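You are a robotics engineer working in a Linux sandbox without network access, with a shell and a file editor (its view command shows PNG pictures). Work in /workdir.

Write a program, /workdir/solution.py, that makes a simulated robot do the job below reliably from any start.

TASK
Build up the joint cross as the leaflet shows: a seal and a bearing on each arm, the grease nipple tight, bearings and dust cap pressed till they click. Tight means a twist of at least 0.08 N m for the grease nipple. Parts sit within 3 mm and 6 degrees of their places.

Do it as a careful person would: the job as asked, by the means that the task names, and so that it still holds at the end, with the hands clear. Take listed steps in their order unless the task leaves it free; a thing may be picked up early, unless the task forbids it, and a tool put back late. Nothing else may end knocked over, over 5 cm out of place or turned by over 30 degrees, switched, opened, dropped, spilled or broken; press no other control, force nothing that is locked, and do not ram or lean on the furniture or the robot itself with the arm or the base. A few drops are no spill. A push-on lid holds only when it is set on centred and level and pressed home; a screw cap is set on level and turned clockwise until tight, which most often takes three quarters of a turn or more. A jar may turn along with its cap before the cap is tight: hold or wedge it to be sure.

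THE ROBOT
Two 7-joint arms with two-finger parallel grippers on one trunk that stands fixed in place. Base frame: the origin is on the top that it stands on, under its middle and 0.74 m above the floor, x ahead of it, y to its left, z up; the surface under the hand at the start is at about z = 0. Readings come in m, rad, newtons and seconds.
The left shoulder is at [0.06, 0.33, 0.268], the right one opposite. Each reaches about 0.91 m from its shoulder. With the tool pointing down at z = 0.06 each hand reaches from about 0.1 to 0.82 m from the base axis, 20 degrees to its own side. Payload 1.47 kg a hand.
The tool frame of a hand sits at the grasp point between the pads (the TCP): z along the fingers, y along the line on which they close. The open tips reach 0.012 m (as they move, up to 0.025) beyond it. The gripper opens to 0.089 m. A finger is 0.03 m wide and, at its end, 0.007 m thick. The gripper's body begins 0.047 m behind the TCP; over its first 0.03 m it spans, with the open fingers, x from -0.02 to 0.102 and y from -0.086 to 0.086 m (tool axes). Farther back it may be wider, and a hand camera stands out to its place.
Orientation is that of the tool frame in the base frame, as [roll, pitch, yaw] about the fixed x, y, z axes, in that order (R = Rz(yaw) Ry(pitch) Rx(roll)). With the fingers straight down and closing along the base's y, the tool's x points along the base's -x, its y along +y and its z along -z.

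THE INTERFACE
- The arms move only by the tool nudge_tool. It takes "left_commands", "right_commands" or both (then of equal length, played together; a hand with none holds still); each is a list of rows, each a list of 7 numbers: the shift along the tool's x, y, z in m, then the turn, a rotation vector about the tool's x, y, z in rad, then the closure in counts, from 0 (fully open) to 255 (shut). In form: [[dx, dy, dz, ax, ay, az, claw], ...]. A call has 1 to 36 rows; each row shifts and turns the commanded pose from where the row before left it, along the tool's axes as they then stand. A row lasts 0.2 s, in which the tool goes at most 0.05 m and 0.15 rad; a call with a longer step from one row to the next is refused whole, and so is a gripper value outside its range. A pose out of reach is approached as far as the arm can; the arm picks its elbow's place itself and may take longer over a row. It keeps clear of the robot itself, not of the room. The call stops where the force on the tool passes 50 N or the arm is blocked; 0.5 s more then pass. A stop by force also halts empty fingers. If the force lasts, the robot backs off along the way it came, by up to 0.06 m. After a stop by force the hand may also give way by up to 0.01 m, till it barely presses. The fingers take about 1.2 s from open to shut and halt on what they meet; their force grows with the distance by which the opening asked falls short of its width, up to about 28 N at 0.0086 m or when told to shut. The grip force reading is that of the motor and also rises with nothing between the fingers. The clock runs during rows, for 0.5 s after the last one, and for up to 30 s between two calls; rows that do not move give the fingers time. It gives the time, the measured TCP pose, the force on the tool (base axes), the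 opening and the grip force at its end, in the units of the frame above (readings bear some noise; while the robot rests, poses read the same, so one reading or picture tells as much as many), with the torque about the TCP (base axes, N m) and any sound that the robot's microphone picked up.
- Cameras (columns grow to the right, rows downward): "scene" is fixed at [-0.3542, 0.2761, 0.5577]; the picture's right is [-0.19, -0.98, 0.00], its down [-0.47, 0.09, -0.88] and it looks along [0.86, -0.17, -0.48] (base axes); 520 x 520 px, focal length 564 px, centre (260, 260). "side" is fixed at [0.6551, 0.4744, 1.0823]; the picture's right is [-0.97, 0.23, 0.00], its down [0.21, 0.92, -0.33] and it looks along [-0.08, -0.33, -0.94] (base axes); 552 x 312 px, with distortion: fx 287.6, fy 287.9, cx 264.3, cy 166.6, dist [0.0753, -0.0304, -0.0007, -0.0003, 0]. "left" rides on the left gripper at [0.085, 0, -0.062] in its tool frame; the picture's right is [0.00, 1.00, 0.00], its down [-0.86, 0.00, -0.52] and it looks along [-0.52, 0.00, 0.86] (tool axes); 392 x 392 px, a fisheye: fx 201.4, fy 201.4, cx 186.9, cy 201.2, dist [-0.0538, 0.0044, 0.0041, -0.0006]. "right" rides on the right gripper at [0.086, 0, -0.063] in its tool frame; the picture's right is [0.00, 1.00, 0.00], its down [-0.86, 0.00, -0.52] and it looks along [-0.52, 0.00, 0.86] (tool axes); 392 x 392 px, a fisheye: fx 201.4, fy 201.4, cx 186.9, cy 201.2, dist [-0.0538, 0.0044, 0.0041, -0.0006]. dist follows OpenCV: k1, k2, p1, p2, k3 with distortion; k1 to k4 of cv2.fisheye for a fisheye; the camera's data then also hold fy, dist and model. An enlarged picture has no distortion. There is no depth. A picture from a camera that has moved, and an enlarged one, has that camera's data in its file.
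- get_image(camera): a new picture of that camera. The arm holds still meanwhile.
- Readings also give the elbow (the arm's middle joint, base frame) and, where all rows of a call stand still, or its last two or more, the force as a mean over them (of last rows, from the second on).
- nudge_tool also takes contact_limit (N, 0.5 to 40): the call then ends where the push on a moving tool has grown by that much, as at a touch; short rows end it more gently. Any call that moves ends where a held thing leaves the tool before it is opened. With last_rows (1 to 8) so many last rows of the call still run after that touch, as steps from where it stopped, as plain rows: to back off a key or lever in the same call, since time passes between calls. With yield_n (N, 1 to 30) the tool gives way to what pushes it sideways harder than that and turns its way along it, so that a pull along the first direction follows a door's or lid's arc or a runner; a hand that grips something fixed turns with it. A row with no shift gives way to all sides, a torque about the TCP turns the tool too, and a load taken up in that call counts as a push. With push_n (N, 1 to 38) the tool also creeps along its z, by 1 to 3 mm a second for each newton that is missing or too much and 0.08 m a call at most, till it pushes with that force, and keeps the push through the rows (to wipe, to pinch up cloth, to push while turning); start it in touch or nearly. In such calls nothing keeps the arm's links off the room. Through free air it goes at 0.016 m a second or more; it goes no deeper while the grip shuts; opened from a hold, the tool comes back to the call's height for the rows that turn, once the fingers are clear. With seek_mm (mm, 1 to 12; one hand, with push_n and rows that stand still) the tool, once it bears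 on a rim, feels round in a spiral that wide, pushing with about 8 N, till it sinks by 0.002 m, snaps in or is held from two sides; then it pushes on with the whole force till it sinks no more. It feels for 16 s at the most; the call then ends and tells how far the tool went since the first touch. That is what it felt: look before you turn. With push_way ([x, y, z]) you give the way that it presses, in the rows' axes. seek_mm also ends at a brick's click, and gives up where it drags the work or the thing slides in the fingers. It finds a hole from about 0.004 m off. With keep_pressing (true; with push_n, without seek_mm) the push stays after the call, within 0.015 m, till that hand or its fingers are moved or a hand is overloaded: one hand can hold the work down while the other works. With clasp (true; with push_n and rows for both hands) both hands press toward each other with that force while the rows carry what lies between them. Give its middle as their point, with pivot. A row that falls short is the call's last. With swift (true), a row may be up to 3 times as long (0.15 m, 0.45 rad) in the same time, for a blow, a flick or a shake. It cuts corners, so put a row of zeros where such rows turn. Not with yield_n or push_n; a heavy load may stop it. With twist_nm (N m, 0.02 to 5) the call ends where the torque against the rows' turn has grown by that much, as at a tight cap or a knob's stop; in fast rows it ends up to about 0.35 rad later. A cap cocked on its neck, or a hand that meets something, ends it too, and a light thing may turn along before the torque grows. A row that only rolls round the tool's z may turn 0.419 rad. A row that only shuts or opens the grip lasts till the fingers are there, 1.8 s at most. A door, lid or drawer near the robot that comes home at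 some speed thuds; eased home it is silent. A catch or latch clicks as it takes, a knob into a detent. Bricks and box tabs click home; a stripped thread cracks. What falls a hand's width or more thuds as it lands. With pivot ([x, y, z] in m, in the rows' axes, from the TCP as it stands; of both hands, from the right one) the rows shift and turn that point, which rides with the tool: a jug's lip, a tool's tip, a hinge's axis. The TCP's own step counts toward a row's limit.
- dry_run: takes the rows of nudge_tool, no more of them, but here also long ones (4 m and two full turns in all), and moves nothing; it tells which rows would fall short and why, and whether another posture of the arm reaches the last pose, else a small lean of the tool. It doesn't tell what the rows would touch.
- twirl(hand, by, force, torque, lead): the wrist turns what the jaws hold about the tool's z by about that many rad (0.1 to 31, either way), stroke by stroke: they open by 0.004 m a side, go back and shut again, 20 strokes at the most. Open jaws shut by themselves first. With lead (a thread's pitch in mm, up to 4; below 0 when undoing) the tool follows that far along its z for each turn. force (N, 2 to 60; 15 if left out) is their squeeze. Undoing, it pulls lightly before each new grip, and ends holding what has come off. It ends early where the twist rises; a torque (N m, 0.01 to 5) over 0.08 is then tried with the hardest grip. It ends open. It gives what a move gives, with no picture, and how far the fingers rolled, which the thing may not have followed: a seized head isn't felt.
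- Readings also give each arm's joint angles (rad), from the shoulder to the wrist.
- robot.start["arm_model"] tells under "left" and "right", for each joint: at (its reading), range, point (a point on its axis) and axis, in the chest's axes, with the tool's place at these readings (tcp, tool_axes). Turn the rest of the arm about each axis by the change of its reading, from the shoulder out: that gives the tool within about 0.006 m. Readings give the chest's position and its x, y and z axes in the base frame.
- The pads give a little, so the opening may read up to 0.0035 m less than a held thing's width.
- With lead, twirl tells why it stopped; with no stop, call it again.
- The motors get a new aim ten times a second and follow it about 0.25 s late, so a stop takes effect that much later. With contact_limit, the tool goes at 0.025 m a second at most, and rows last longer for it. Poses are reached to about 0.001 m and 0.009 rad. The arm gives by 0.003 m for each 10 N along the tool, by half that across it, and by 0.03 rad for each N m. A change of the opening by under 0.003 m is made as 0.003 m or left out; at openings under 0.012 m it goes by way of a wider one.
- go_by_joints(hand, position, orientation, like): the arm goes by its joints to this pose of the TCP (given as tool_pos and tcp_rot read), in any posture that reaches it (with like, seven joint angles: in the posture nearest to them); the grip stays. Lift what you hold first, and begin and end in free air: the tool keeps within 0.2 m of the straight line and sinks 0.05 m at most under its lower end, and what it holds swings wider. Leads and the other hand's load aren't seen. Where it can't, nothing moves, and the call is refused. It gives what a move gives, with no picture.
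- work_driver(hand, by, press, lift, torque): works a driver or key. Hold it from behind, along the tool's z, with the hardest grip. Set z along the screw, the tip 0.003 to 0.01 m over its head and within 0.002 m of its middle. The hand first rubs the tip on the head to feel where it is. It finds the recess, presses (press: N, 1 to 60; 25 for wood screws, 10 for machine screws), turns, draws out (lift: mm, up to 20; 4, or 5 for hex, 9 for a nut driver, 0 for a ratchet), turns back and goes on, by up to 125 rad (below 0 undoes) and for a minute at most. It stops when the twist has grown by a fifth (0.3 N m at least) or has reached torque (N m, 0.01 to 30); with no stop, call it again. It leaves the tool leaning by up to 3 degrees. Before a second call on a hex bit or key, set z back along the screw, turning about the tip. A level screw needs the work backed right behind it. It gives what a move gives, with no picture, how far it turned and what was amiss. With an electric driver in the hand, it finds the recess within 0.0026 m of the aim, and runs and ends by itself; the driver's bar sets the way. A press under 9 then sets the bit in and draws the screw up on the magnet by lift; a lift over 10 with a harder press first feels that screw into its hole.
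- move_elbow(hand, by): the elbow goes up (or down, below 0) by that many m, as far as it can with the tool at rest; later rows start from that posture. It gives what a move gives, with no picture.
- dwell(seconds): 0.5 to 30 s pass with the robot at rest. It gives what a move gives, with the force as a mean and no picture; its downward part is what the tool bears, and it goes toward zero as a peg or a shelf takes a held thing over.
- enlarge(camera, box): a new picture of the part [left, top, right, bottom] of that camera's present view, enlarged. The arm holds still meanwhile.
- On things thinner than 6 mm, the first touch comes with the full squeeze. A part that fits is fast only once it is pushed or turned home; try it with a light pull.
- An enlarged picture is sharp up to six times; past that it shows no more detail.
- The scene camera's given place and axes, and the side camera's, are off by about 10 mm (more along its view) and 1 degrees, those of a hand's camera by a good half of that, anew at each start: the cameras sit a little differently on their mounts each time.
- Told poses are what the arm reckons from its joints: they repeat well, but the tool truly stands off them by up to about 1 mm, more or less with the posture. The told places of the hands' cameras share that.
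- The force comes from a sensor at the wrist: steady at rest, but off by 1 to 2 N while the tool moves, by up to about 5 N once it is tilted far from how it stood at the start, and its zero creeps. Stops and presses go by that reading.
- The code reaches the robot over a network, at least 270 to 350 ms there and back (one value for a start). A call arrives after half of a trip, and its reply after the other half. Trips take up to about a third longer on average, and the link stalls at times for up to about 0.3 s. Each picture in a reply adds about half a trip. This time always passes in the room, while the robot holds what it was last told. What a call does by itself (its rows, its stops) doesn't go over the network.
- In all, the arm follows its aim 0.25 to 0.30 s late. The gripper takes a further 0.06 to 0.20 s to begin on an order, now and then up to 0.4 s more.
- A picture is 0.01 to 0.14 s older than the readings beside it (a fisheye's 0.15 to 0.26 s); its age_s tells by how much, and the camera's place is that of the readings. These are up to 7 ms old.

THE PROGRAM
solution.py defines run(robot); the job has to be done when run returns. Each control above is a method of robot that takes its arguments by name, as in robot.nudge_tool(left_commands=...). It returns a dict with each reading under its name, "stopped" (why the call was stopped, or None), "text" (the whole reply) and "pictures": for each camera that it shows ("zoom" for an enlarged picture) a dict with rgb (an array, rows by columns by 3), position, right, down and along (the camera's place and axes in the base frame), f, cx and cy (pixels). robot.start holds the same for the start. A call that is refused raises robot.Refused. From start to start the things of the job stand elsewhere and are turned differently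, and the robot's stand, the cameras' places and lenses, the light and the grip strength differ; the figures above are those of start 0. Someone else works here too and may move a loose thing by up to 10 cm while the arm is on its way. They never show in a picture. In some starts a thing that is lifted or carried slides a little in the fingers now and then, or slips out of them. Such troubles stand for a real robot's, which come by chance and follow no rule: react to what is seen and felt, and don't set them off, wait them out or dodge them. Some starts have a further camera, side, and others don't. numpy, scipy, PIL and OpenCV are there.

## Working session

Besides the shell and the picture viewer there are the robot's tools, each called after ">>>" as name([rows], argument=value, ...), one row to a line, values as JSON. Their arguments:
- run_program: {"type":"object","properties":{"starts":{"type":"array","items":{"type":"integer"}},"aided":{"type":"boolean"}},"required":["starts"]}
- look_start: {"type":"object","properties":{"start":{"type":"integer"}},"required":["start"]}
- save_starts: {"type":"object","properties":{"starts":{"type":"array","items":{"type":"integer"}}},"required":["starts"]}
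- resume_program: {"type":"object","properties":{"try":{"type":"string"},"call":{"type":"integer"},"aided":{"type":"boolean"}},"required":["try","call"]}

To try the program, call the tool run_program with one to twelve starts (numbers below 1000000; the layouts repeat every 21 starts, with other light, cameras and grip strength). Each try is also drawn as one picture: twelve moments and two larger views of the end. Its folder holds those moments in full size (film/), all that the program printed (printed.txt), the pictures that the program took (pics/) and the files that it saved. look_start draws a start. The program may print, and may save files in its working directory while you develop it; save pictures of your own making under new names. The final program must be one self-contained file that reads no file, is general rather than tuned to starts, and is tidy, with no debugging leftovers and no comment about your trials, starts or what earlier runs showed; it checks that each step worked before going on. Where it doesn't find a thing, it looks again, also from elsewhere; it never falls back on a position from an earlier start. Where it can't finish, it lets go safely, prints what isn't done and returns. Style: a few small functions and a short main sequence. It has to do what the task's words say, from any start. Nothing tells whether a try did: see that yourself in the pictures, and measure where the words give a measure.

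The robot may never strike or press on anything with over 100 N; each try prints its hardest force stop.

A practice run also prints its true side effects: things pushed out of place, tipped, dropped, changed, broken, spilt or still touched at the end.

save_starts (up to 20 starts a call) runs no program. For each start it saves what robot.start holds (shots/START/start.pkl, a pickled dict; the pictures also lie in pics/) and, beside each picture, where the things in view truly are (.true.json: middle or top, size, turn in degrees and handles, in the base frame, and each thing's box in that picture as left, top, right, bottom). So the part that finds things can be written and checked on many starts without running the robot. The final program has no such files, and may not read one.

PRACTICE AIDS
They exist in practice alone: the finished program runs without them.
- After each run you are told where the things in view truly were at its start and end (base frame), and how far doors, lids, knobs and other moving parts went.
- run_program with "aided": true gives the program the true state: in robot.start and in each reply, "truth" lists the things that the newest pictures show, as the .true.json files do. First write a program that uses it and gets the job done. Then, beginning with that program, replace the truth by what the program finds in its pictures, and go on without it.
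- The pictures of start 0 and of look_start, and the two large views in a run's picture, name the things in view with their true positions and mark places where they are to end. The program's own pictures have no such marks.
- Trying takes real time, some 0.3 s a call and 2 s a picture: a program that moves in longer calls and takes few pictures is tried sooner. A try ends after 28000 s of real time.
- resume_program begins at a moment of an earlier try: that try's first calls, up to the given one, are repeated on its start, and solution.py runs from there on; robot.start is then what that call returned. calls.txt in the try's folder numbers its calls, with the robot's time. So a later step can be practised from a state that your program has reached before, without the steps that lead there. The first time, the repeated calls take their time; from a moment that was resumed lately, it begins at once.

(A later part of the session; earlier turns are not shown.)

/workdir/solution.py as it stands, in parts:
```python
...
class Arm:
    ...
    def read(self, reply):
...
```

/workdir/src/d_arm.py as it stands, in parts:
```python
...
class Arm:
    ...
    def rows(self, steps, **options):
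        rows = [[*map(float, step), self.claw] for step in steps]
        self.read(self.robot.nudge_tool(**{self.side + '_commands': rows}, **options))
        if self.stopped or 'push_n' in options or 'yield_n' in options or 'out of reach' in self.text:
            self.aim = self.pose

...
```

```bash
cd /workdir && cp -r src src_bak10 && cat dev/mk.sh && sh dev/mk.sh && wc -l solution.py && awk 'length>120' solution.py | wc -l && python -c "import ast;ast.parse(open('solution.py').read())" && grep -n -i -E "debug|truth|pickle|open\(|start [0-9]|trial|TODO|XXX" solution.py | head -20
```

```text
# mk.sh [dev]: builds solution.py, with logging if 'dev'
cat /workdir/src/[a-x]_*.py > /workdir/solution.py
[ -n "$1" ] && cat /workdir/dev/wrap.py >> /workdir/solution.py
true
1752 solution.py
0
```

```bash
cd /workdir; ls runs | tail -20
```

```text
037_start89
037_start90
037_start91
038_start100
038_start101
038_start102
038_start127
038_start92
038_start93
038_start94
038_start95
038_start96
038_start97
038_start98
038_start99
039_start98
040_start93
040_start98
041_start95
041_start96
```

>>> run_program(starts=[103,104,105,107,108,109,110,111,112,113,114,115])

```text
start 103: the program ran to its end; ended at 1149 s after 545 calls; force stops 0; side effects: none; picture: runs/042_start103/film.png
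truly, at the start (base frame, m): red seal middle [0.106, -0.075, 0.037], turned -84.0 degrees; red seal middle [0.117, -0.174, 0.037], turned -84.0 degrees; red seal middle [0.102, 0.172, 0.037], turned -77.0 degrees; red seal middle [0.124, 0.074, 0.037], turned -77.0 degrees; needle bearing middle [0.181, -0.067, 0.038], turned -84.0 degrees; needle bearing middle [0.192, -0.166, 0.038], turned -84.0 degrees; needle bearing middle [0.175, 0.189, 0.038], turned -77.0 degrees; needle bearing middle [0.197, 0.091, 0.038], turned -77.0 degrees; grease nipple middle [0.211, -0.631, 0.009], turned -31.0 degrees; yellow dust cap middle [0.112, -0.491, 0.034], turned 32.0 degrees; leaflet middle [0.548, -0.101, 0.133], turned -95.0 degrees; bearing cradle middle [0.151, -0.12, 0.008], turned -84.0 degrees; nipple holder middle [0.099, -0.471, 0.017], turned -58.0 degrees; bearing cradle middle [0.152, 0.132, 0.008], turned -77.0 degrees
truly, at the end (base frame, m): red seal middle [0.291, -0.294, 0.077], turned -45.0 degrees; red seal middle [0.291, -0.366, 0.077], turned -135.0 degrees; red seal middle [0.219, -0.366, 0.077], turned 135.0 degrees; red seal middle [0.219, -0.294, 0.077], turned 45.0 degrees; needle bearing middle [0.305, -0.28, 0.078], turned -45.0 degrees; needle bearing middle [0.305, -0.38, 0.078], turned -135.0 degrees; needle bearing middle [0.205, -0.38, 0.078], turned 135.0 degrees; needle bearing middle [0.205, -0.28, 0.078], turned 45.0 degrees; grease nipple middle [0.255, -0.33, 0.119], turned -165.0 degrees; yellow dust cap middle [0.255, -0.33, 0.131], turned 46.0 degrees

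start 104: the program ran to its end; ended at 1905 s after 1075 calls; force stops 0; side effects: none; picture: runs/042_start104/film.png
truly, at the start (base frame, m): red seal middle [0.166, 0.202, 0.037], turned -94.0 degrees; red seal middle [0.16, 0.102, 0.037], turned -94.0 degrees; red seal middle [0.251, 0.46, 0.037], turned -89.0 degrees; red seal middle [0.254, 0.36, 0.037], turned -89.0 degrees; needle bearing middle [0.241, 0.197, 0.038], turned -94.0 degrees; needle bearing middle [0.235, 0.097, 0.038], turned -94.0 degrees; needle bearing middle [0.326, 0.462, 0.038], turned -89.0 degrees; needle bearing middle [0.329, 0.362, 0.038], turned -89.0 degrees; grease nipple middle [0.111, -0.232, 0.009], turned -120.0 degrees; yellow dust cap middle [0.246, -0.274, 0.034], turned -7.0 degrees; bearing cradle middle [0.293, 0.411, 0.008], turned -89.0 degrees; leaflet middle [0.523, 0.187, 0.133], turned -82.0 degrees; bearing cradle middle [0.203, 0.149, 0.008], turned -94.0 degrees
truly, at the end (base frame, m): red seal middle [0.241, -0.044, 0.077], turned -45.0 degrees; red seal middle [0.241, -0.116, 0.077], turned -135.0 degrees; red seal middle [0.169, -0.044, 0.077], turned 45.0 degrees; red seal middle [0.169, -0.116, 0.077], turned 135.0 degrees; needle bearing middle [0.255, -0.13, 0.078], turned -135.0 degrees; needle bearing middle [0.255, -0.03, 0.078], turned -45.0 degrees; needle bearing middle [0.155, -0.13, 0.078], turned 135.0 degrees; needle bearing middle [0.155, -0.03, 0.078], turned 45.0 degrees; grease nipple middle [0.429, 0.314, 0.014], turned -173.0 degrees; yellow dust cap middle [0.246, -0.274, 0.034], turned -7.0 degrees; gripper finger middle [0.168, -0.905, 0.015], turned 8.0 degrees; gripper finger middle [0.176,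 -0.84, 0.015], turned 16.0 degrees; gripper finger middle [0.16, -0.97, 0.015], turned 0.0 degrees
the grease nipple does not go on
the left arm was stopped on its way
the grease nipple is nowhere to be seen
the grease nipple is nowhere to be seen
the grease nipple is nowhere to be seen
the grease nipple is nowhere to be seen
the grease nipple is nowhere to be seen
the grease nipple is nowhere to be seen
Stopped: the grease nipple could not be fitted
Not done: 1 x grease nipple
Not done: 1 x dust cap

start 105: the program ran to its end; ended at 978 s after 534 calls; force stops 0; side effects: none; picture: runs/042_start105/film.png
truly, at the start (base frame, m): red seal middle [0.627, -0.019, 0.037], turned -162.0 degrees; red seal middle [0.532, -0.051, 0.037], turned -162.0 degrees; red seal middle [0.879, 0.231, 0.037], turned -171.0 degrees; red seal middle [0.78, 0.216, 0.037], turned -171.0 degrees; needle bearing middle [0.65, -0.091, 0.038], turned -162.0 degrees; needle bearing middle [0.555, -0.122, 0.038], turned -162.0 degrees; needle bearing middle [0.891, 0.157, 0.038], turned -171.0 degrees; needle bearing middle [0.792, 0.142, 0.038], turned -171.0 degrees; grease nipple middle [0.139, 0.018, 0.009], turned 79.0 degrees; yellow dust cap middle [0.116, 0.051, 0.034], turned -95.0 degrees; leaflet middle [0.553, -0.318, 0.133], turned 179.0 degrees; bearing cradle middle [0.592, -0.073, 0.008], turned -162.0 degrees
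truly, at the end (base frame, m): red seal middle [0.406, 0.081, 0.078], turned -45.0 degrees; red seal middle [0.406, 0.009, 0.077], turned -135.0 degrees; red seal middle [0.334, 0.081, 0.077], turned 45.0 degrees; red seal middle [0.334, 0.009, 0.077], turned 135.0 degrees; needle bearing middle [0.32, 0.095, 0.078], turned 45.0 degrees; needle bearing middle [0.32, -0.005, 0.078], turned 135.0 degrees; needle bearing middle [0.42, -0.005, 0.078], turned -135.0 degrees; needle bearing middle [0.42, 0.095, 0.078], turned -45.0 degrees; grease nipple middle [0.37, 0.045, 0.119], turned -72.0 degrees; yellow dust cap middle [0.37, 0.045, 0.131], turned -60.0 degrees; nipple holder middle [0.14, 0.049, 0.017], turned 175.0 degrees; bearing cradle middle [0.592, -0.073, 0.008], turned -162.0 degrees; leaflet middle [0.553, -0.318, 0.133], turned 179.0 degrees

start 107: the program ran to its end; ended at 1135 s after 588 calls; force stops 0; side effects: none; picture: runs/042_start107/film.png
truly, at the start (base frame, m): red seal middle [0.524, 0.118, 0.037], turned -159.0 degrees; red seal middle [0.431, 0.082, 0.037], turned -159.0 degrees; red seal middle [0.831, 0.034, 0.037], turned 162.0 degrees; red seal middle [0.736, 0.065, 0.037], turned 162.0 degrees; needle bearing middle [0.551, 0.048, 0.038], turned -159.0 degrees; needle bearing middle [0.458, 0.012, 0.038], turned -159.0 degrees; needle bearing middle [0.807, -0.038, 0.038], turned 162.0 degrees; needle bearing middle [0.713, -0.006, 0.038], turned 162.0 degrees; grease nipple middle [0.159, 0.067, 0.009], turned -41.0 degrees; yellow dust cap middle [0.058, 0.129, 0.034], turned -91.0 degrees; bearing cradle middle [0.492, 0.063, 0.008], turned -159.0 degrees; leaflet middle [0.65, -0.318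, 0.133], turned -161.0 degrees; nipple holder middle [0.082, 0.128, 0.017], turned 179.0 degrees
truly, at the end (base frame, m): red seal middle [0.306, 0.081, 0.077], turned -45.0 degrees; red seal middle [0.234, 0.081, 0.078], turned 45.0 degrees; red seal middle [0.234, 0.009, 0.077], turned 135.0 degrees; red seal middle [0.306, 0.009, 0.077], turned -135.0 degrees; needle bearing middle [0.32, 0.095, 0.078], turned -45.0 degrees; needle bearing middle [0.22, -0.005, 0.078], turned 135.0 degrees; needle bearing middle [0.22, 0.095, 0.078], turned 45.0 degrees; needle bearing middle [0.32, -0.005, 0.078], turned -135.0 degrees; grease nipple middle [0.27, 0.045, 0.119], turned 37.0 degrees; yellow dust cap middle [0.27, 0.045, 0.131], turned -76.0 degrees; leaflet middle [0.65, -0.318, 0.133], turned -161.0 degrees
the right arm was stopped on its way

start 108: the program ran to its end; ended at 1086 s after 605 calls; force stops 0; side effects: none; picture: runs/042_start108/film.png
truly, at the start (base frame, m): red seal middle [0.318, 0.331, 0.037], turned -129.0 degrees; red seal middle [0.255, 0.253, 0.037], turned -129.0 degrees; red seal middle [0.493, 0.485, 0.037], turned -136.0 degrees; red seal middle [0.421, 0.415, 0.037], turned -136.0 degrees; needle bearing middle [0.376, 0.283, 0.038], turned -129.0 degrees; needle bearing middle [0.313, 0.206, 0.038], turned -129.0 degrees; needle bearing middle [0.545, 0.432, 0.038], turned -136.0 degrees; needle bearing middle [0.474, 0.362, 0.038], turned -136.0 degrees; grease nipple middle [0.055, 0.104, 0.009], turned 133.0 degrees; yellow dust cap middle [0.02, -0.128, 0.034], turned -57.0 degrees; leaflet middle [0.554, 0.057, 0.133], turned -127.0 degrees; bearing cradle middle [0.485, 0.422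, 0.008], turned -136.0 degrees; bearing cradle middle [0.317, 0.267, 0.008], turned -129.0 degrees
truly, at the end (base frame, m): red seal middle [0.159, 0.133, 0.077], turned 0.0 degrees; red seal middle [0.159, 0.03, 0.078], turned -180.0 degrees; red seal middle [0.108, 0.081, 0.077], turned 90.0 degrees; red seal middle [0.21, 0.081, 0.077], turned -89.0 degrees; needle bearing middle [0.159, 0.011, 0.078], turned -180.0 degrees; needle bearing middle [0.229, 0.081, 0.078], turned -90.0 degrees; needle bearing middle [0.089, 0.081, 0.078], turned 90.0 degrees; needle bearing middle [0.159, 0.151, 0.078], turned 0.0 degrees; grease nipple middle [0.159, 0.081, 0.119], turned -146.0 degrees; yellow dust cap middle [0.159, 0.081, 0.131], turned -102.0 degrees
the fingers missed the seal

start 109: the program ran to its end; ended at 977 s after 533 calls; force stops 0; side effects: none; picture: runs/042_start109/film.png
truly, at the start (base frame, m): red seal middle [0.367, -0.155, 0.037], turned 3.0 degrees; red seal middle [0.467, -0.15, 0.037], turned 3.0 degrees; red seal middle [0.105, -0.168, 0.037], turned 5.0 degrees; red seal middle [0.205, -0.159, 0.037], turned 5.0 degrees; needle bearing middle [0.363, -0.081, 0.038], turned 3.0 degrees; needle bearing middle [0.463, -0.075, 0.038], turned 3.0 degrees; needle bearing middle [0.099, -0.093, 0.038], turned 5.0 degrees; needle bearing middle [0.199, -0.085, 0.038], turned 5.0 degrees; grease nipple middle [0.781, -0.025, 0.009], turned -119.0 degrees; yellow dust cap middle [0.799, -0.192, 0.034], turned 127.0 degrees; bearing cradle middle [0.415, -0.113, 0.008], turned 3.0 degrees; leaflet middle [0.585, 0.206, 0.133], turned 12.0 degrees; bearing cradle middle [0.152, -0.124, 0.008], turned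 5.0 degrees
truly, at the end (base frame, m): red seal middle [0.666, -0.081, 0.077], turned -135.0 degrees; red seal middle [0.594, -0.009, 0.078], turned 45.0 degrees; red seal middle [0.666, -0.009, 0.078], turned -45.0 degrees; red seal middle [0.594, -0.081, 0.077], turned 135.0 degrees; needle bearing middle [0.58, -0.094, 0.078], turned 135.0 degrees; needle bearing middle [0.58, 0.005, 0.078], turned 45.0 degrees; needle bearing middle [0.68, 0.005, 0.078], turned -45.0 degrees; needle bearing middle [0.68, -0.094, 0.078], turned -135.0 degrees; grease nipple middle [0.63, -0.045, 0.119], turned 78.0 degrees; yellow dust cap middle [0.63, -0.045, 0.131], turned 149.0 degrees; leaflet middle [0.585, 0.206, 0.133], turned 12.0 degrees

start 110: the program ran to its end; ended at 988 s after 517 calls; force stops 0; side effects: none; picture: runs/042_start110/film.png
truly, at the start (base frame, m): red seal middle [0.599, 0.169, 0.037], turned 142.0 degrees; red seal middle [0.521, 0.23, 0.037], turned 142.0 degrees; red seal middle [0.916, 0.191, 0.037], turned 151.0 degrees; red seal middle [0.828, 0.239, 0.037], turned 151.0 degrees; needle bearing middle [0.553, 0.11, 0.038], turned 142.0 degrees; needle bearing middle [0.474, 0.171, 0.038], turned 142.0 degrees; needle bearing middle [0.88, 0.126, 0.038], turned 151.0 degrees; needle bearing middle [0.792, 0.174, 0.038], turned 151.0 degrees; grease nipple middle [0.089, 0.039, 0.009], turned -64.0 degrees; yellow dust cap middle [0.19, 0.089, 0.034], turned -104.0 degrees; bearing cradle middle [0.535, 0.168, 0.008], turned 142.0 degrees; nipple holder middle [0.213, 0.083, 0.017], turned 166.0 degrees; leaflet middle [0.501, -0.303, 0.133], turned -172.0 degrees
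truly, at the end (base frame, m): red seal middle [0.406, 0.009, 0.077], turned -135.0 degrees; red seal middle [0.334, 0.009, 0.078], turned 135.0 degrees; red seal middle [0.406, 0.081, 0.077], turned -45.0 degrees; red seal middle [0.334, 0.081, 0.077], turned 45.0 degrees; needle bearing middle [0.32, 0.095, 0.078], turned 45.0 degrees; needle bearing middle [0.32, -0.005, 0.078], turned 135.0 degrees; needle bearing middle [0.42, -0.005, 0.078], turned -135.0 degrees; needle bearing middle [0.42, 0.095, 0.078], turned -45.0 degrees; grease nipple middle [0.37, 0.045, 0.119], turned -70.0 degrees; yellow dust cap middle [0.37, 0.045, 0.131], turned -90.0 degrees; nipple holder middle [0.213, 0.083, 0.017], turned 166.0 degrees; bearing cradle middle [0.535, 0.168, 0.008], turned 142.0 degrees; leaflet middle [0.501, -0.303, 0.133], turned -172.0 degrees

start 111: the program ran to its end; ended at 951 s after 536 calls; force stops 0; side effects: none; picture: runs/042_start111/film.png
truly, at the start (base frame, m): red seal middle [0.169, -0.115, 0.037], turned -45.0 degrees; red seal middle [0.24, -0.185, 0.037], turned -45.0 degrees; red seal middle [0.07, 0.155, 0.037], turned -61.0 degrees; red seal middle [0.118, 0.068, 0.037], turned -61.0 degrees; needle bearing middle [0.221, -0.061, 0.038], turned -45.0 degrees; needle bearing middle [0.292, -0.131, 0.038], turned -45.0 degrees; needle bearing middle [0.135, 0.191, 0.038], turned -61.0 degrees; needle bearing middle [0.184, 0.104, 0.038], turned -61.0 degrees; grease nipple middle [0.572, -0.343, 0.009], turned -141.0 degrees; yellow dust cap middle [0.558, -0.484, 0.034], turned 32.0 degrees; nipple holder middle [0.545, -0.463, 0.017], turned -58.0 degrees; leaflet middle [0.502, -0.024, 0.133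], turned -49.0 degrees; bearing cradle middle [0.232, -0.121, 0.008], turned -45.0 degrees; bearing cradle middle [0.129, 0.131, 0.008], turned -61.0 degrees
truly, at the end (base frame, m): red seal middle [0.414, -0.214, 0.077], turned 0.0 degrees; red seal middle [0.465, -0.265, 0.077], turned -90.0 degrees; red seal middle [0.363, -0.265, 0.077], turned 90.0 degrees; red seal middle [0.414, -0.316, 0.078], turned -180.0 degrees; needle bearing middle [0.484, -0.265, 0.078], turned -90.0 degrees; needle bearing middle [0.414, -0.195, 0.078], turned 0.0 degrees; needle bearing middle [0.344, -0.265, 0.078], turned 90.0 degrees; needle bearing middle [0.414, -0.335, 0.078], turned 180.0 degrees; grease nipple middle [0.414, -0.265, 0.119], turned -167.0 degrees; yellow dust cap middle [0.414, -0.265, 0.131], turned 61.0 degrees

start 112: the program ran to its end; ended at 1089 s after 605 calls; force stops 0; side effects: none; picture: runs/042_start112/film.png
truly, at the start (base frame, m): red seal middle [0.356, -0.088, 0.037], turned 6.0 degrees; red seal middle [0.456, -0.077, 0.037], turned 6.0 degrees; red seal middle [0.116, -0.17, 0.037], turned 14.0 degrees; red seal middle [0.213, -0.146, 0.037], turned 14.0 degrees; needle bearing middle [0.348, -0.013, 0.038], turned 6.0 degrees; needle bearing middle [0.448, -0.003, 0.038], turned 6.0 degrees; needle bearing middle [0.098, -0.097, 0.038], turned 14.0 degrees; needle bearing middle [0.196, -0.074, 0.038], turned 14.0 degrees; grease nipple middle [0.748, -0.063, 0.009], turned 159.0 degrees; yellow dust cap middle [0.723, -0.209, 0.034], turned 111.0 degrees; bearing cradle middle [0.402, -0.043, 0.008], turned 6.0 degrees; leaflet middle [0.581, 0.249, 0.133], turned -16.0 degrees; bearing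 cradle middle [0.155, -0.119, 0.008], turned 14.0 degrees
truly, at the end (base frame, m): red seal middle [0.594, -0.009, 0.078], turned 45.0 degrees; red seal middle [0.666, -0.081, 0.078], turned -135.0 degrees; red seal middle [0.666, -0.009, 0.078], turned -45.0 degrees; red seal middle [0.594, -0.081, 0.078], turned 135.0 degrees; needle bearing middle [0.58, -0.094, 0.078], turned 135.0 degrees; needle bearing middle [0.58, 0.005, 0.078], turned 45.0 degrees; needle bearing middle [0.68, 0.005, 0.078], turned -45.0 degrees; needle bearing middle [0.68, -0.094, 0.078], turned -135.0 degrees; grease nipple middle [0.63, -0.045, 0.119], turned -168.0 degrees; yellow dust cap middle [0.63, -0.045, 0.131], turned 131.0 degrees; leaflet middle [0.581, 0.249, 0.133], turned -16.0 degrees
the right arm was stopped on its way

start 113: the program ran to its end; ended at 1130 s after 613 calls; force stops 0; side effects: none; picture: runs/042_start113/film.png
truly, at the start (base frame, m): red seal middle [0.436, 0.004, 0.037], turned 2.0 degrees; red seal middle [0.535, 0.008, 0.037], turned 2.0 degrees; red seal middle [0.155, 0.045, 0.037], turned -29.0 degrees; red seal middle [0.242, -0.003, 0.037], turned -29.0 degrees; needle bearing middle [0.432, 0.078, 0.038], turned 2.0 degrees; needle bearing middle [0.532, 0.083, 0.038], turned 2.0 degrees; needle bearing middle [0.191, 0.111, 0.038], turned -29.0 degrees; needle bearing middle [0.279, 0.062, 0.038], turned -29.0 degrees; grease nipple middle [0.577, -0.123, 0.009], turned -149.0 degrees; yellow dust cap middle [0.806, -0.222, 0.034], turned 54.0 degrees; leaflet middle [0.57, 0.269, 0.133], turned -4.0 degrees; bearing cradle middle [0.218, 0.056, 0.008], turned -29.0 degrees; bearing cradle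 middle [0.484, 0.046, 0.008], turned 2.0 degrees
truly, at the end (base frame, m): red seal middle [0.644, -0.009, 0.078], turned 45.0 degrees; red seal middle [0.716, -0.081, 0.078], turned -135.0 degrees; red seal middle [0.716, -0.009, 0.077], turned -45.0 degrees; red seal middle [0.644, -0.081, 0.077], turned 135.0 degrees; needle bearing middle [0.73, 0.005, 0.078], turned -45.0 degrees; needle bearing middle [0.63, 0.005, 0.078], turned 45.0 degrees; needle bearing middle [0.73, -0.094, 0.078], turned -135.0 degrees; needle bearing middle [0.63, -0.094, 0.078], turned 135.0 degrees; grease nipple middle [0.68, -0.045, 0.119], turned 129.0 degrees; yellow dust cap middle [0.68, -0.045, 0.131], turned 76.0 degrees; leaflet middle [0.57, 0.269, 0.133], turned -4.0 degrees
the right arm was stopped on its way

start 114: the program ran to its end; ended at 1023 s after 556 calls; force stops 0; side effects: none; picture: runs/042_start114/film.png
truly, at the start (base frame, m): red seal middle [0.628, 0.109, 0.037], turned 176.0 degrees; red seal middle [0.528, 0.116, 0.037], turned 176.0 degrees; red seal middle [0.876, 0.129, 0.037], turned -168.0 degrees; red seal middle [0.778, 0.109, 0.037], turned -168.0 degrees; needle bearing middle [0.622, 0.034, 0.038], turned 176.0 degrees; needle bearing middle [0.523, 0.041, 0.038], turned 176.0 degrees; needle bearing middle [0.891, 0.056, 0.038], turned -168.0 degrees; needle bearing middle [0.793, 0.035, 0.038], turned -168.0 degrees; grease nipple middle [0.466, -0.04, 0.009], turned 155.0 degrees; yellow dust cap middle [0.199, 0.157, 0.034], turned -119.0 degrees; leaflet middle [0.62, -0.3, 0.133], turned 178.0 degrees; nipple holder middle [0.22, 0.145, 0.017], turned 151.0 degrees; bearing cradle middle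 [0.575, 0.073, 0.008], turned 176.0 degrees
truly, at the end (base frame, m): red seal middle [0.406, 0.009, 0.078], turned -135.0 degrees; red seal middle [0.334, 0.009, 0.078], turned 135.0 degrees; red seal middle [0.334, 0.081, 0.077], turned 45.0 degrees; red seal middle [0.406, 0.081, 0.077], turned -45.0 degrees; needle bearing middle [0.32, 0.095, 0.078], turned 45.0 degrees; needle bearing middle [0.32, -0.005, 0.078], turned 135.0 degrees; needle bearing middle [0.42, -0.005, 0.078], turned -135.0 degrees; needle bearing middle [0.42, 0.094, 0.078], turned -45.0 degrees; grease nipple middle [0.37, 0.045, 0.119], turned -12.0 degrees; yellow dust cap middle [0.37, 0.045, 0.131], turned -168.0 degrees; nipple holder middle [0.22, 0.145, 0.017], turned 151.0 degrees; bearing cradle middle [0.575, 0.073, 0.008], turned 176.0 degrees; leaflet middle [0.62, -0.3, 0.133], turned 178.0 degrees

start 115: the program ran to its end; ended at 1110 s after 587 calls; force stops 0; side effects: none; picture: runs/042_start115/film.png
truly, at the start (base frame, m): red seal middle [0.384, -0.082, 0.037], turned -19.0 degrees; red seal middle [0.478, -0.115, 0.037], turned -19.0 degrees; red seal middle [0.157, -0.055, 0.037], turned 26.0 degrees; red seal middle [0.246, -0.011, 0.037], turned 26.0 degrees; needle bearing middle [0.408, -0.011, 0.038], turned -19.0 degrees; needle bearing middle [0.503, -0.044, 0.038], turned -19.0 degrees; needle bearing middle [0.124, 0.013, 0.038], turned 26.0 degrees; needle bearing middle [0.214, 0.057, 0.038], turned 26.0 degrees; grease nipple middle [0.605, 0.056, 0.009], turned 32.0 degrees; yellow dust cap middle [0.886, -0.038, 0.034], turned 108.0 degrees; leaflet middle [0.608, 0.24, 0.133], turned 2.0 degrees; bearing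 cradle middle [0.184, 0.003, 0.008], turned 26.0 degrees; bearing cradle middle [0.444, -0.061, 0.008], turned -19.0 degrees
truly, at the end (base frame, m): red seal middle [0.716, -0.081, 0.077], turned -135.0 degrees; red seal middle [0.644, -0.081, 0.077], turned 135.0 degrees; red seal middle [0.716, -0.009, 0.077], turned -45.0 degrees; red seal middle [0.644, -0.009, 0.078], turned 45.0 degrees; needle bearing middle [0.73, 0.005, 0.078], turned -45.0 degrees; needle bearing middle [0.63, 0.005, 0.078], turned 45.0 degrees; needle bearing middle [0.73, -0.095, 0.078], turned -135.0 degrees; needle bearing middle [0.63, -0.095, 0.078], turned 135.0 degrees; grease nipple middle [0.68, -0.045, 0.119], turned -178.0 degrees; yellow dust cap middle [0.68, -0.045, 0.131], turned 43.0 degrees
```

View /workdir/runs/042_start104/film.png

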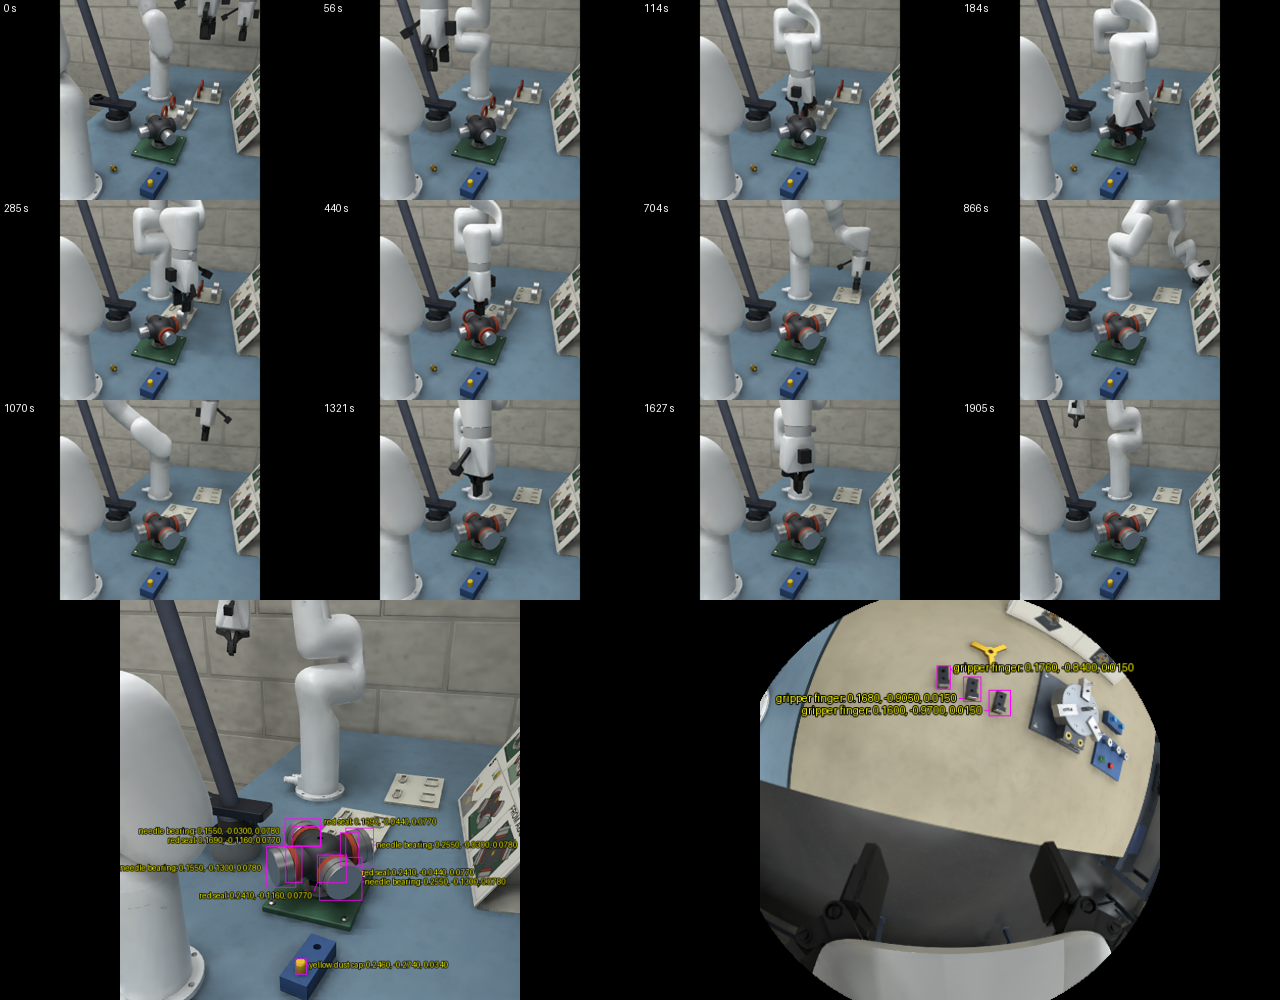

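```bash
cd /workdir && ls runs/042_start104 && head -5 runs/042_start104/calls.txt | cut -c1-250 && wc -l runs/042_start104/calls.txt && ls runs/042_start104/pics | wc -l; for s in 104 107 108 112 113; do echo == $s; grep -n -i -E "stop|left the|thud|block" runs/042_start$s/calls.txt | grep -v -i "as much as was asked" | cut -c1-220 | head; done
```

```text
calls.txt
film
film.png
pics
printed.txt
solution.py
1 8.1 s go_by_joints
2 10.4 s go_by_joints
3 12.3 s go_by_joints
4 15.1 s go_by_joints
5 17.1 s go_by_joints
1075 runs/042_start104/calls.txt
314
== 104
== 107
== 108
== 112
== 113
```

```bash
cd /workdir && awk '{print $1,$2,$4}' runs/042_start104/calls.txt | awk '$2>690' | awk '{k=$3; if(k==p){n++}else{if(p!="")printf "%s@%s%s ",p,f,(n>1?"x"n:""); p=k;f=$1;n=1}}END{print p}' | sed 's/nudge_tool/N/g; s/go_by_joints/J/g; s/get_image/I/g; s/enlarge/Z/g; s/dwell/D/g' | cut -c1-3000; ls runs/042_start104/pics | grep png | tail -100 | tr '\n' ' '
```

```text
D@409 I@410 Z@411 N@412x7 J@419x15 N@434 Z@435 N@436x15 Z@451 N@452 J@453x2 D@455 I@456 Z@457 N@458x7 J@465x33 N@498 Z@499 N@500x11 J@511x3 D@514 I@515 Z@516 N@517x7 J@524x23 N@547 Z@548 N@549x9 Z@558 N@559x5 Z@564 N@565x7 Z@572 N@573x5 D@578 N@579 J@580x15 D@595 N@596 J@597 D@598 I@599 J@600x3 D@603 I@604 J@605x2 D@607 I@608 J@609x2 D@611 I@612 J@613 D@614 I@615 J@616 D@617 I@618 J@619x2 D@621 I@622 J@623 D@624 I@625 J@626x2 D@628 I@629 J@630x5 D@635 I@636 J@637x4 D@641 I@642 J@643x5 D@648 I@649 J@650x5 D@655 I@656 J@657x4 D@661 I@662 J@663 D@664 I@665 J@666x3 D@669 I@670 D@671 N@672 J@673x4 D@677 I@678 J@679x2 D@681 I@682 J@683x3 D@686 I@687 J@688x2 D@690 I@691 J@692 D@693 I@694 J@695 D@696 I@697 J@698x2 D@700 I@701 J@702 D@703 I@704 J@705x2 D@707 I@708 J@709x5 D@714 I@715 J@716x4 D@720 I@721 J@722x5 D@727 I@728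 J@729x5 D@734 I@735 J@736x4 D@740 I@741 J@742 D@743 I@744 J@745x4 D@749 I@750 D@751 N@752 J@753x4 D@757 I@758 J@759x3 D@762 I@763 J@764x2 D@766 I@767 J@768x2 D@770 I@771 J@772 D@773 I@774 J@775 D@776 I@777 J@778x2 D@780 I@781 J@782 D@783 I@784 J@785x2 D@787 I@788 J@789x5 D@794 I@795 J@796x4 D@800 I@801 J@802x5 D@807 I@808 J@809x5 D@814 I@815 J@816x4 D@820 I@821 J@822 D@823 I@824 J@825x4 D@829 I@830 D@831 N@832 J@833x4 D@837 I@838 J@839x3 D@842 I@843 J@844x4 D@848 I@849 J@850x3 D@853 I@854 J@855 D@856 I@857 J@858 D@859 I@860 J@861x2 D@863 I@864 J@865x2 D@867 I@868 J@869x4 D@873 I@874 J@875x3 D@878 I@879 J@880x3 D@883 I@884 J@885x2 D@887 I@888 J@889x5 D@894 I@895 J@896x5 D@901 I@902 J@903x2 D@905 I@906 J@907x3 D@910 I@911 D@912 N@913 J@914x2 D@916 I@917 J@918x2 D@920 I@921 J@922x2 D@924 I@925 J@926x2 D@928 I@929 J@930 D@931 I@932 J@933 D@934 I@935 J@936x2 D@938 I@939 J@940 D@941 I@942 J@943x2 D@945 I@946 J@947x5 D@952 I@953 J@954x4 D@958 I@959 J@960x5 D@965 I@966 J@967x5 D@972 I@973 J@974x4 D@978 I@979 J@980x3 D@983 I@984 J@985 D@986 I@987 D@988 N@989 J@990x3 D@993 I@994 J@995x2 D@997 I@998 J@999x2 D@1001 I@1002 J@1003x2 D@1005 I@1006 J@1007 D@1008 I@1009 J@1010 D@1011 I@1012 J@1013x3 D@1016 I@1017 J@1018x2 D@1020 I@1021 J@1022x2 D@1024 I@1025 J@1026x4 D@1030 I@1031 J@1032x2 D@1034 I@1035 J@1036x3 D@1039 I@1040 J@1041x8 D@1049 I@1050 J@1051x5 D@1056 I@1057 J@1058 D@1059 I@1060 J@1061x3 D@1064 I@1065 D@1066 N@1067 J
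266_zoom.png 274_left.png 275_zoom.png 295_zoom.png 316_zoom.png 337_zoom.png 342_left.png 343_zoom.png 353_zoom.png 371_zoom.png 375_left.png 376_zoom.png 394_zoom.png 411_zoom.png 417_left.png 418_zoom.png 436_zoom.png 452_zoom.png 458_left.png 459_zoom.png 484_zoom.png 501_zoom.png 506_left.png 507_zoom.png 551_zoom.png 567_left.png 568_zoom.png 601_zoom.png 612_zoom.png 618_zoom.png 626_zoom.png 654_left.png 659_left.png 663_left.png 667_left.png 671_left.png 674_left.png 678_left.png 681_left.png 685_left.png 692_left.png 698_left.png 706_left.png 713_left.png 719_left.png 722_left.png 727_left.png 736_left.png 740_left.png 745_left.png 749_left.png 752_left.png 755_left.png 759_left.png 762_left.png 767_left.png 774_left.png 780_left.png 787_left.png 794_left.png 801_left.png 804_left.png 810_left.png 818_left.png 823_left.png 827_left.png 831_left.png 835_left.png 838_left.png 842_left.png 845_left.png 849_left.png 856_left.png 862_left.png 869_left.png 877_left.png 883_left.png 886_left.png 892_left.png 900_left.png 905_left.png 912_left.png 917_left.png 920_left.png 923_left.png 927_left.png 931_left.png 937_left.png 942_left.png 947_left.png 951_left.png 959_left.png 966_left.png 970_left.png 975_left.png 981_left.png 985_left.png 989_left.png 993_left.png 996_left.png 
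```

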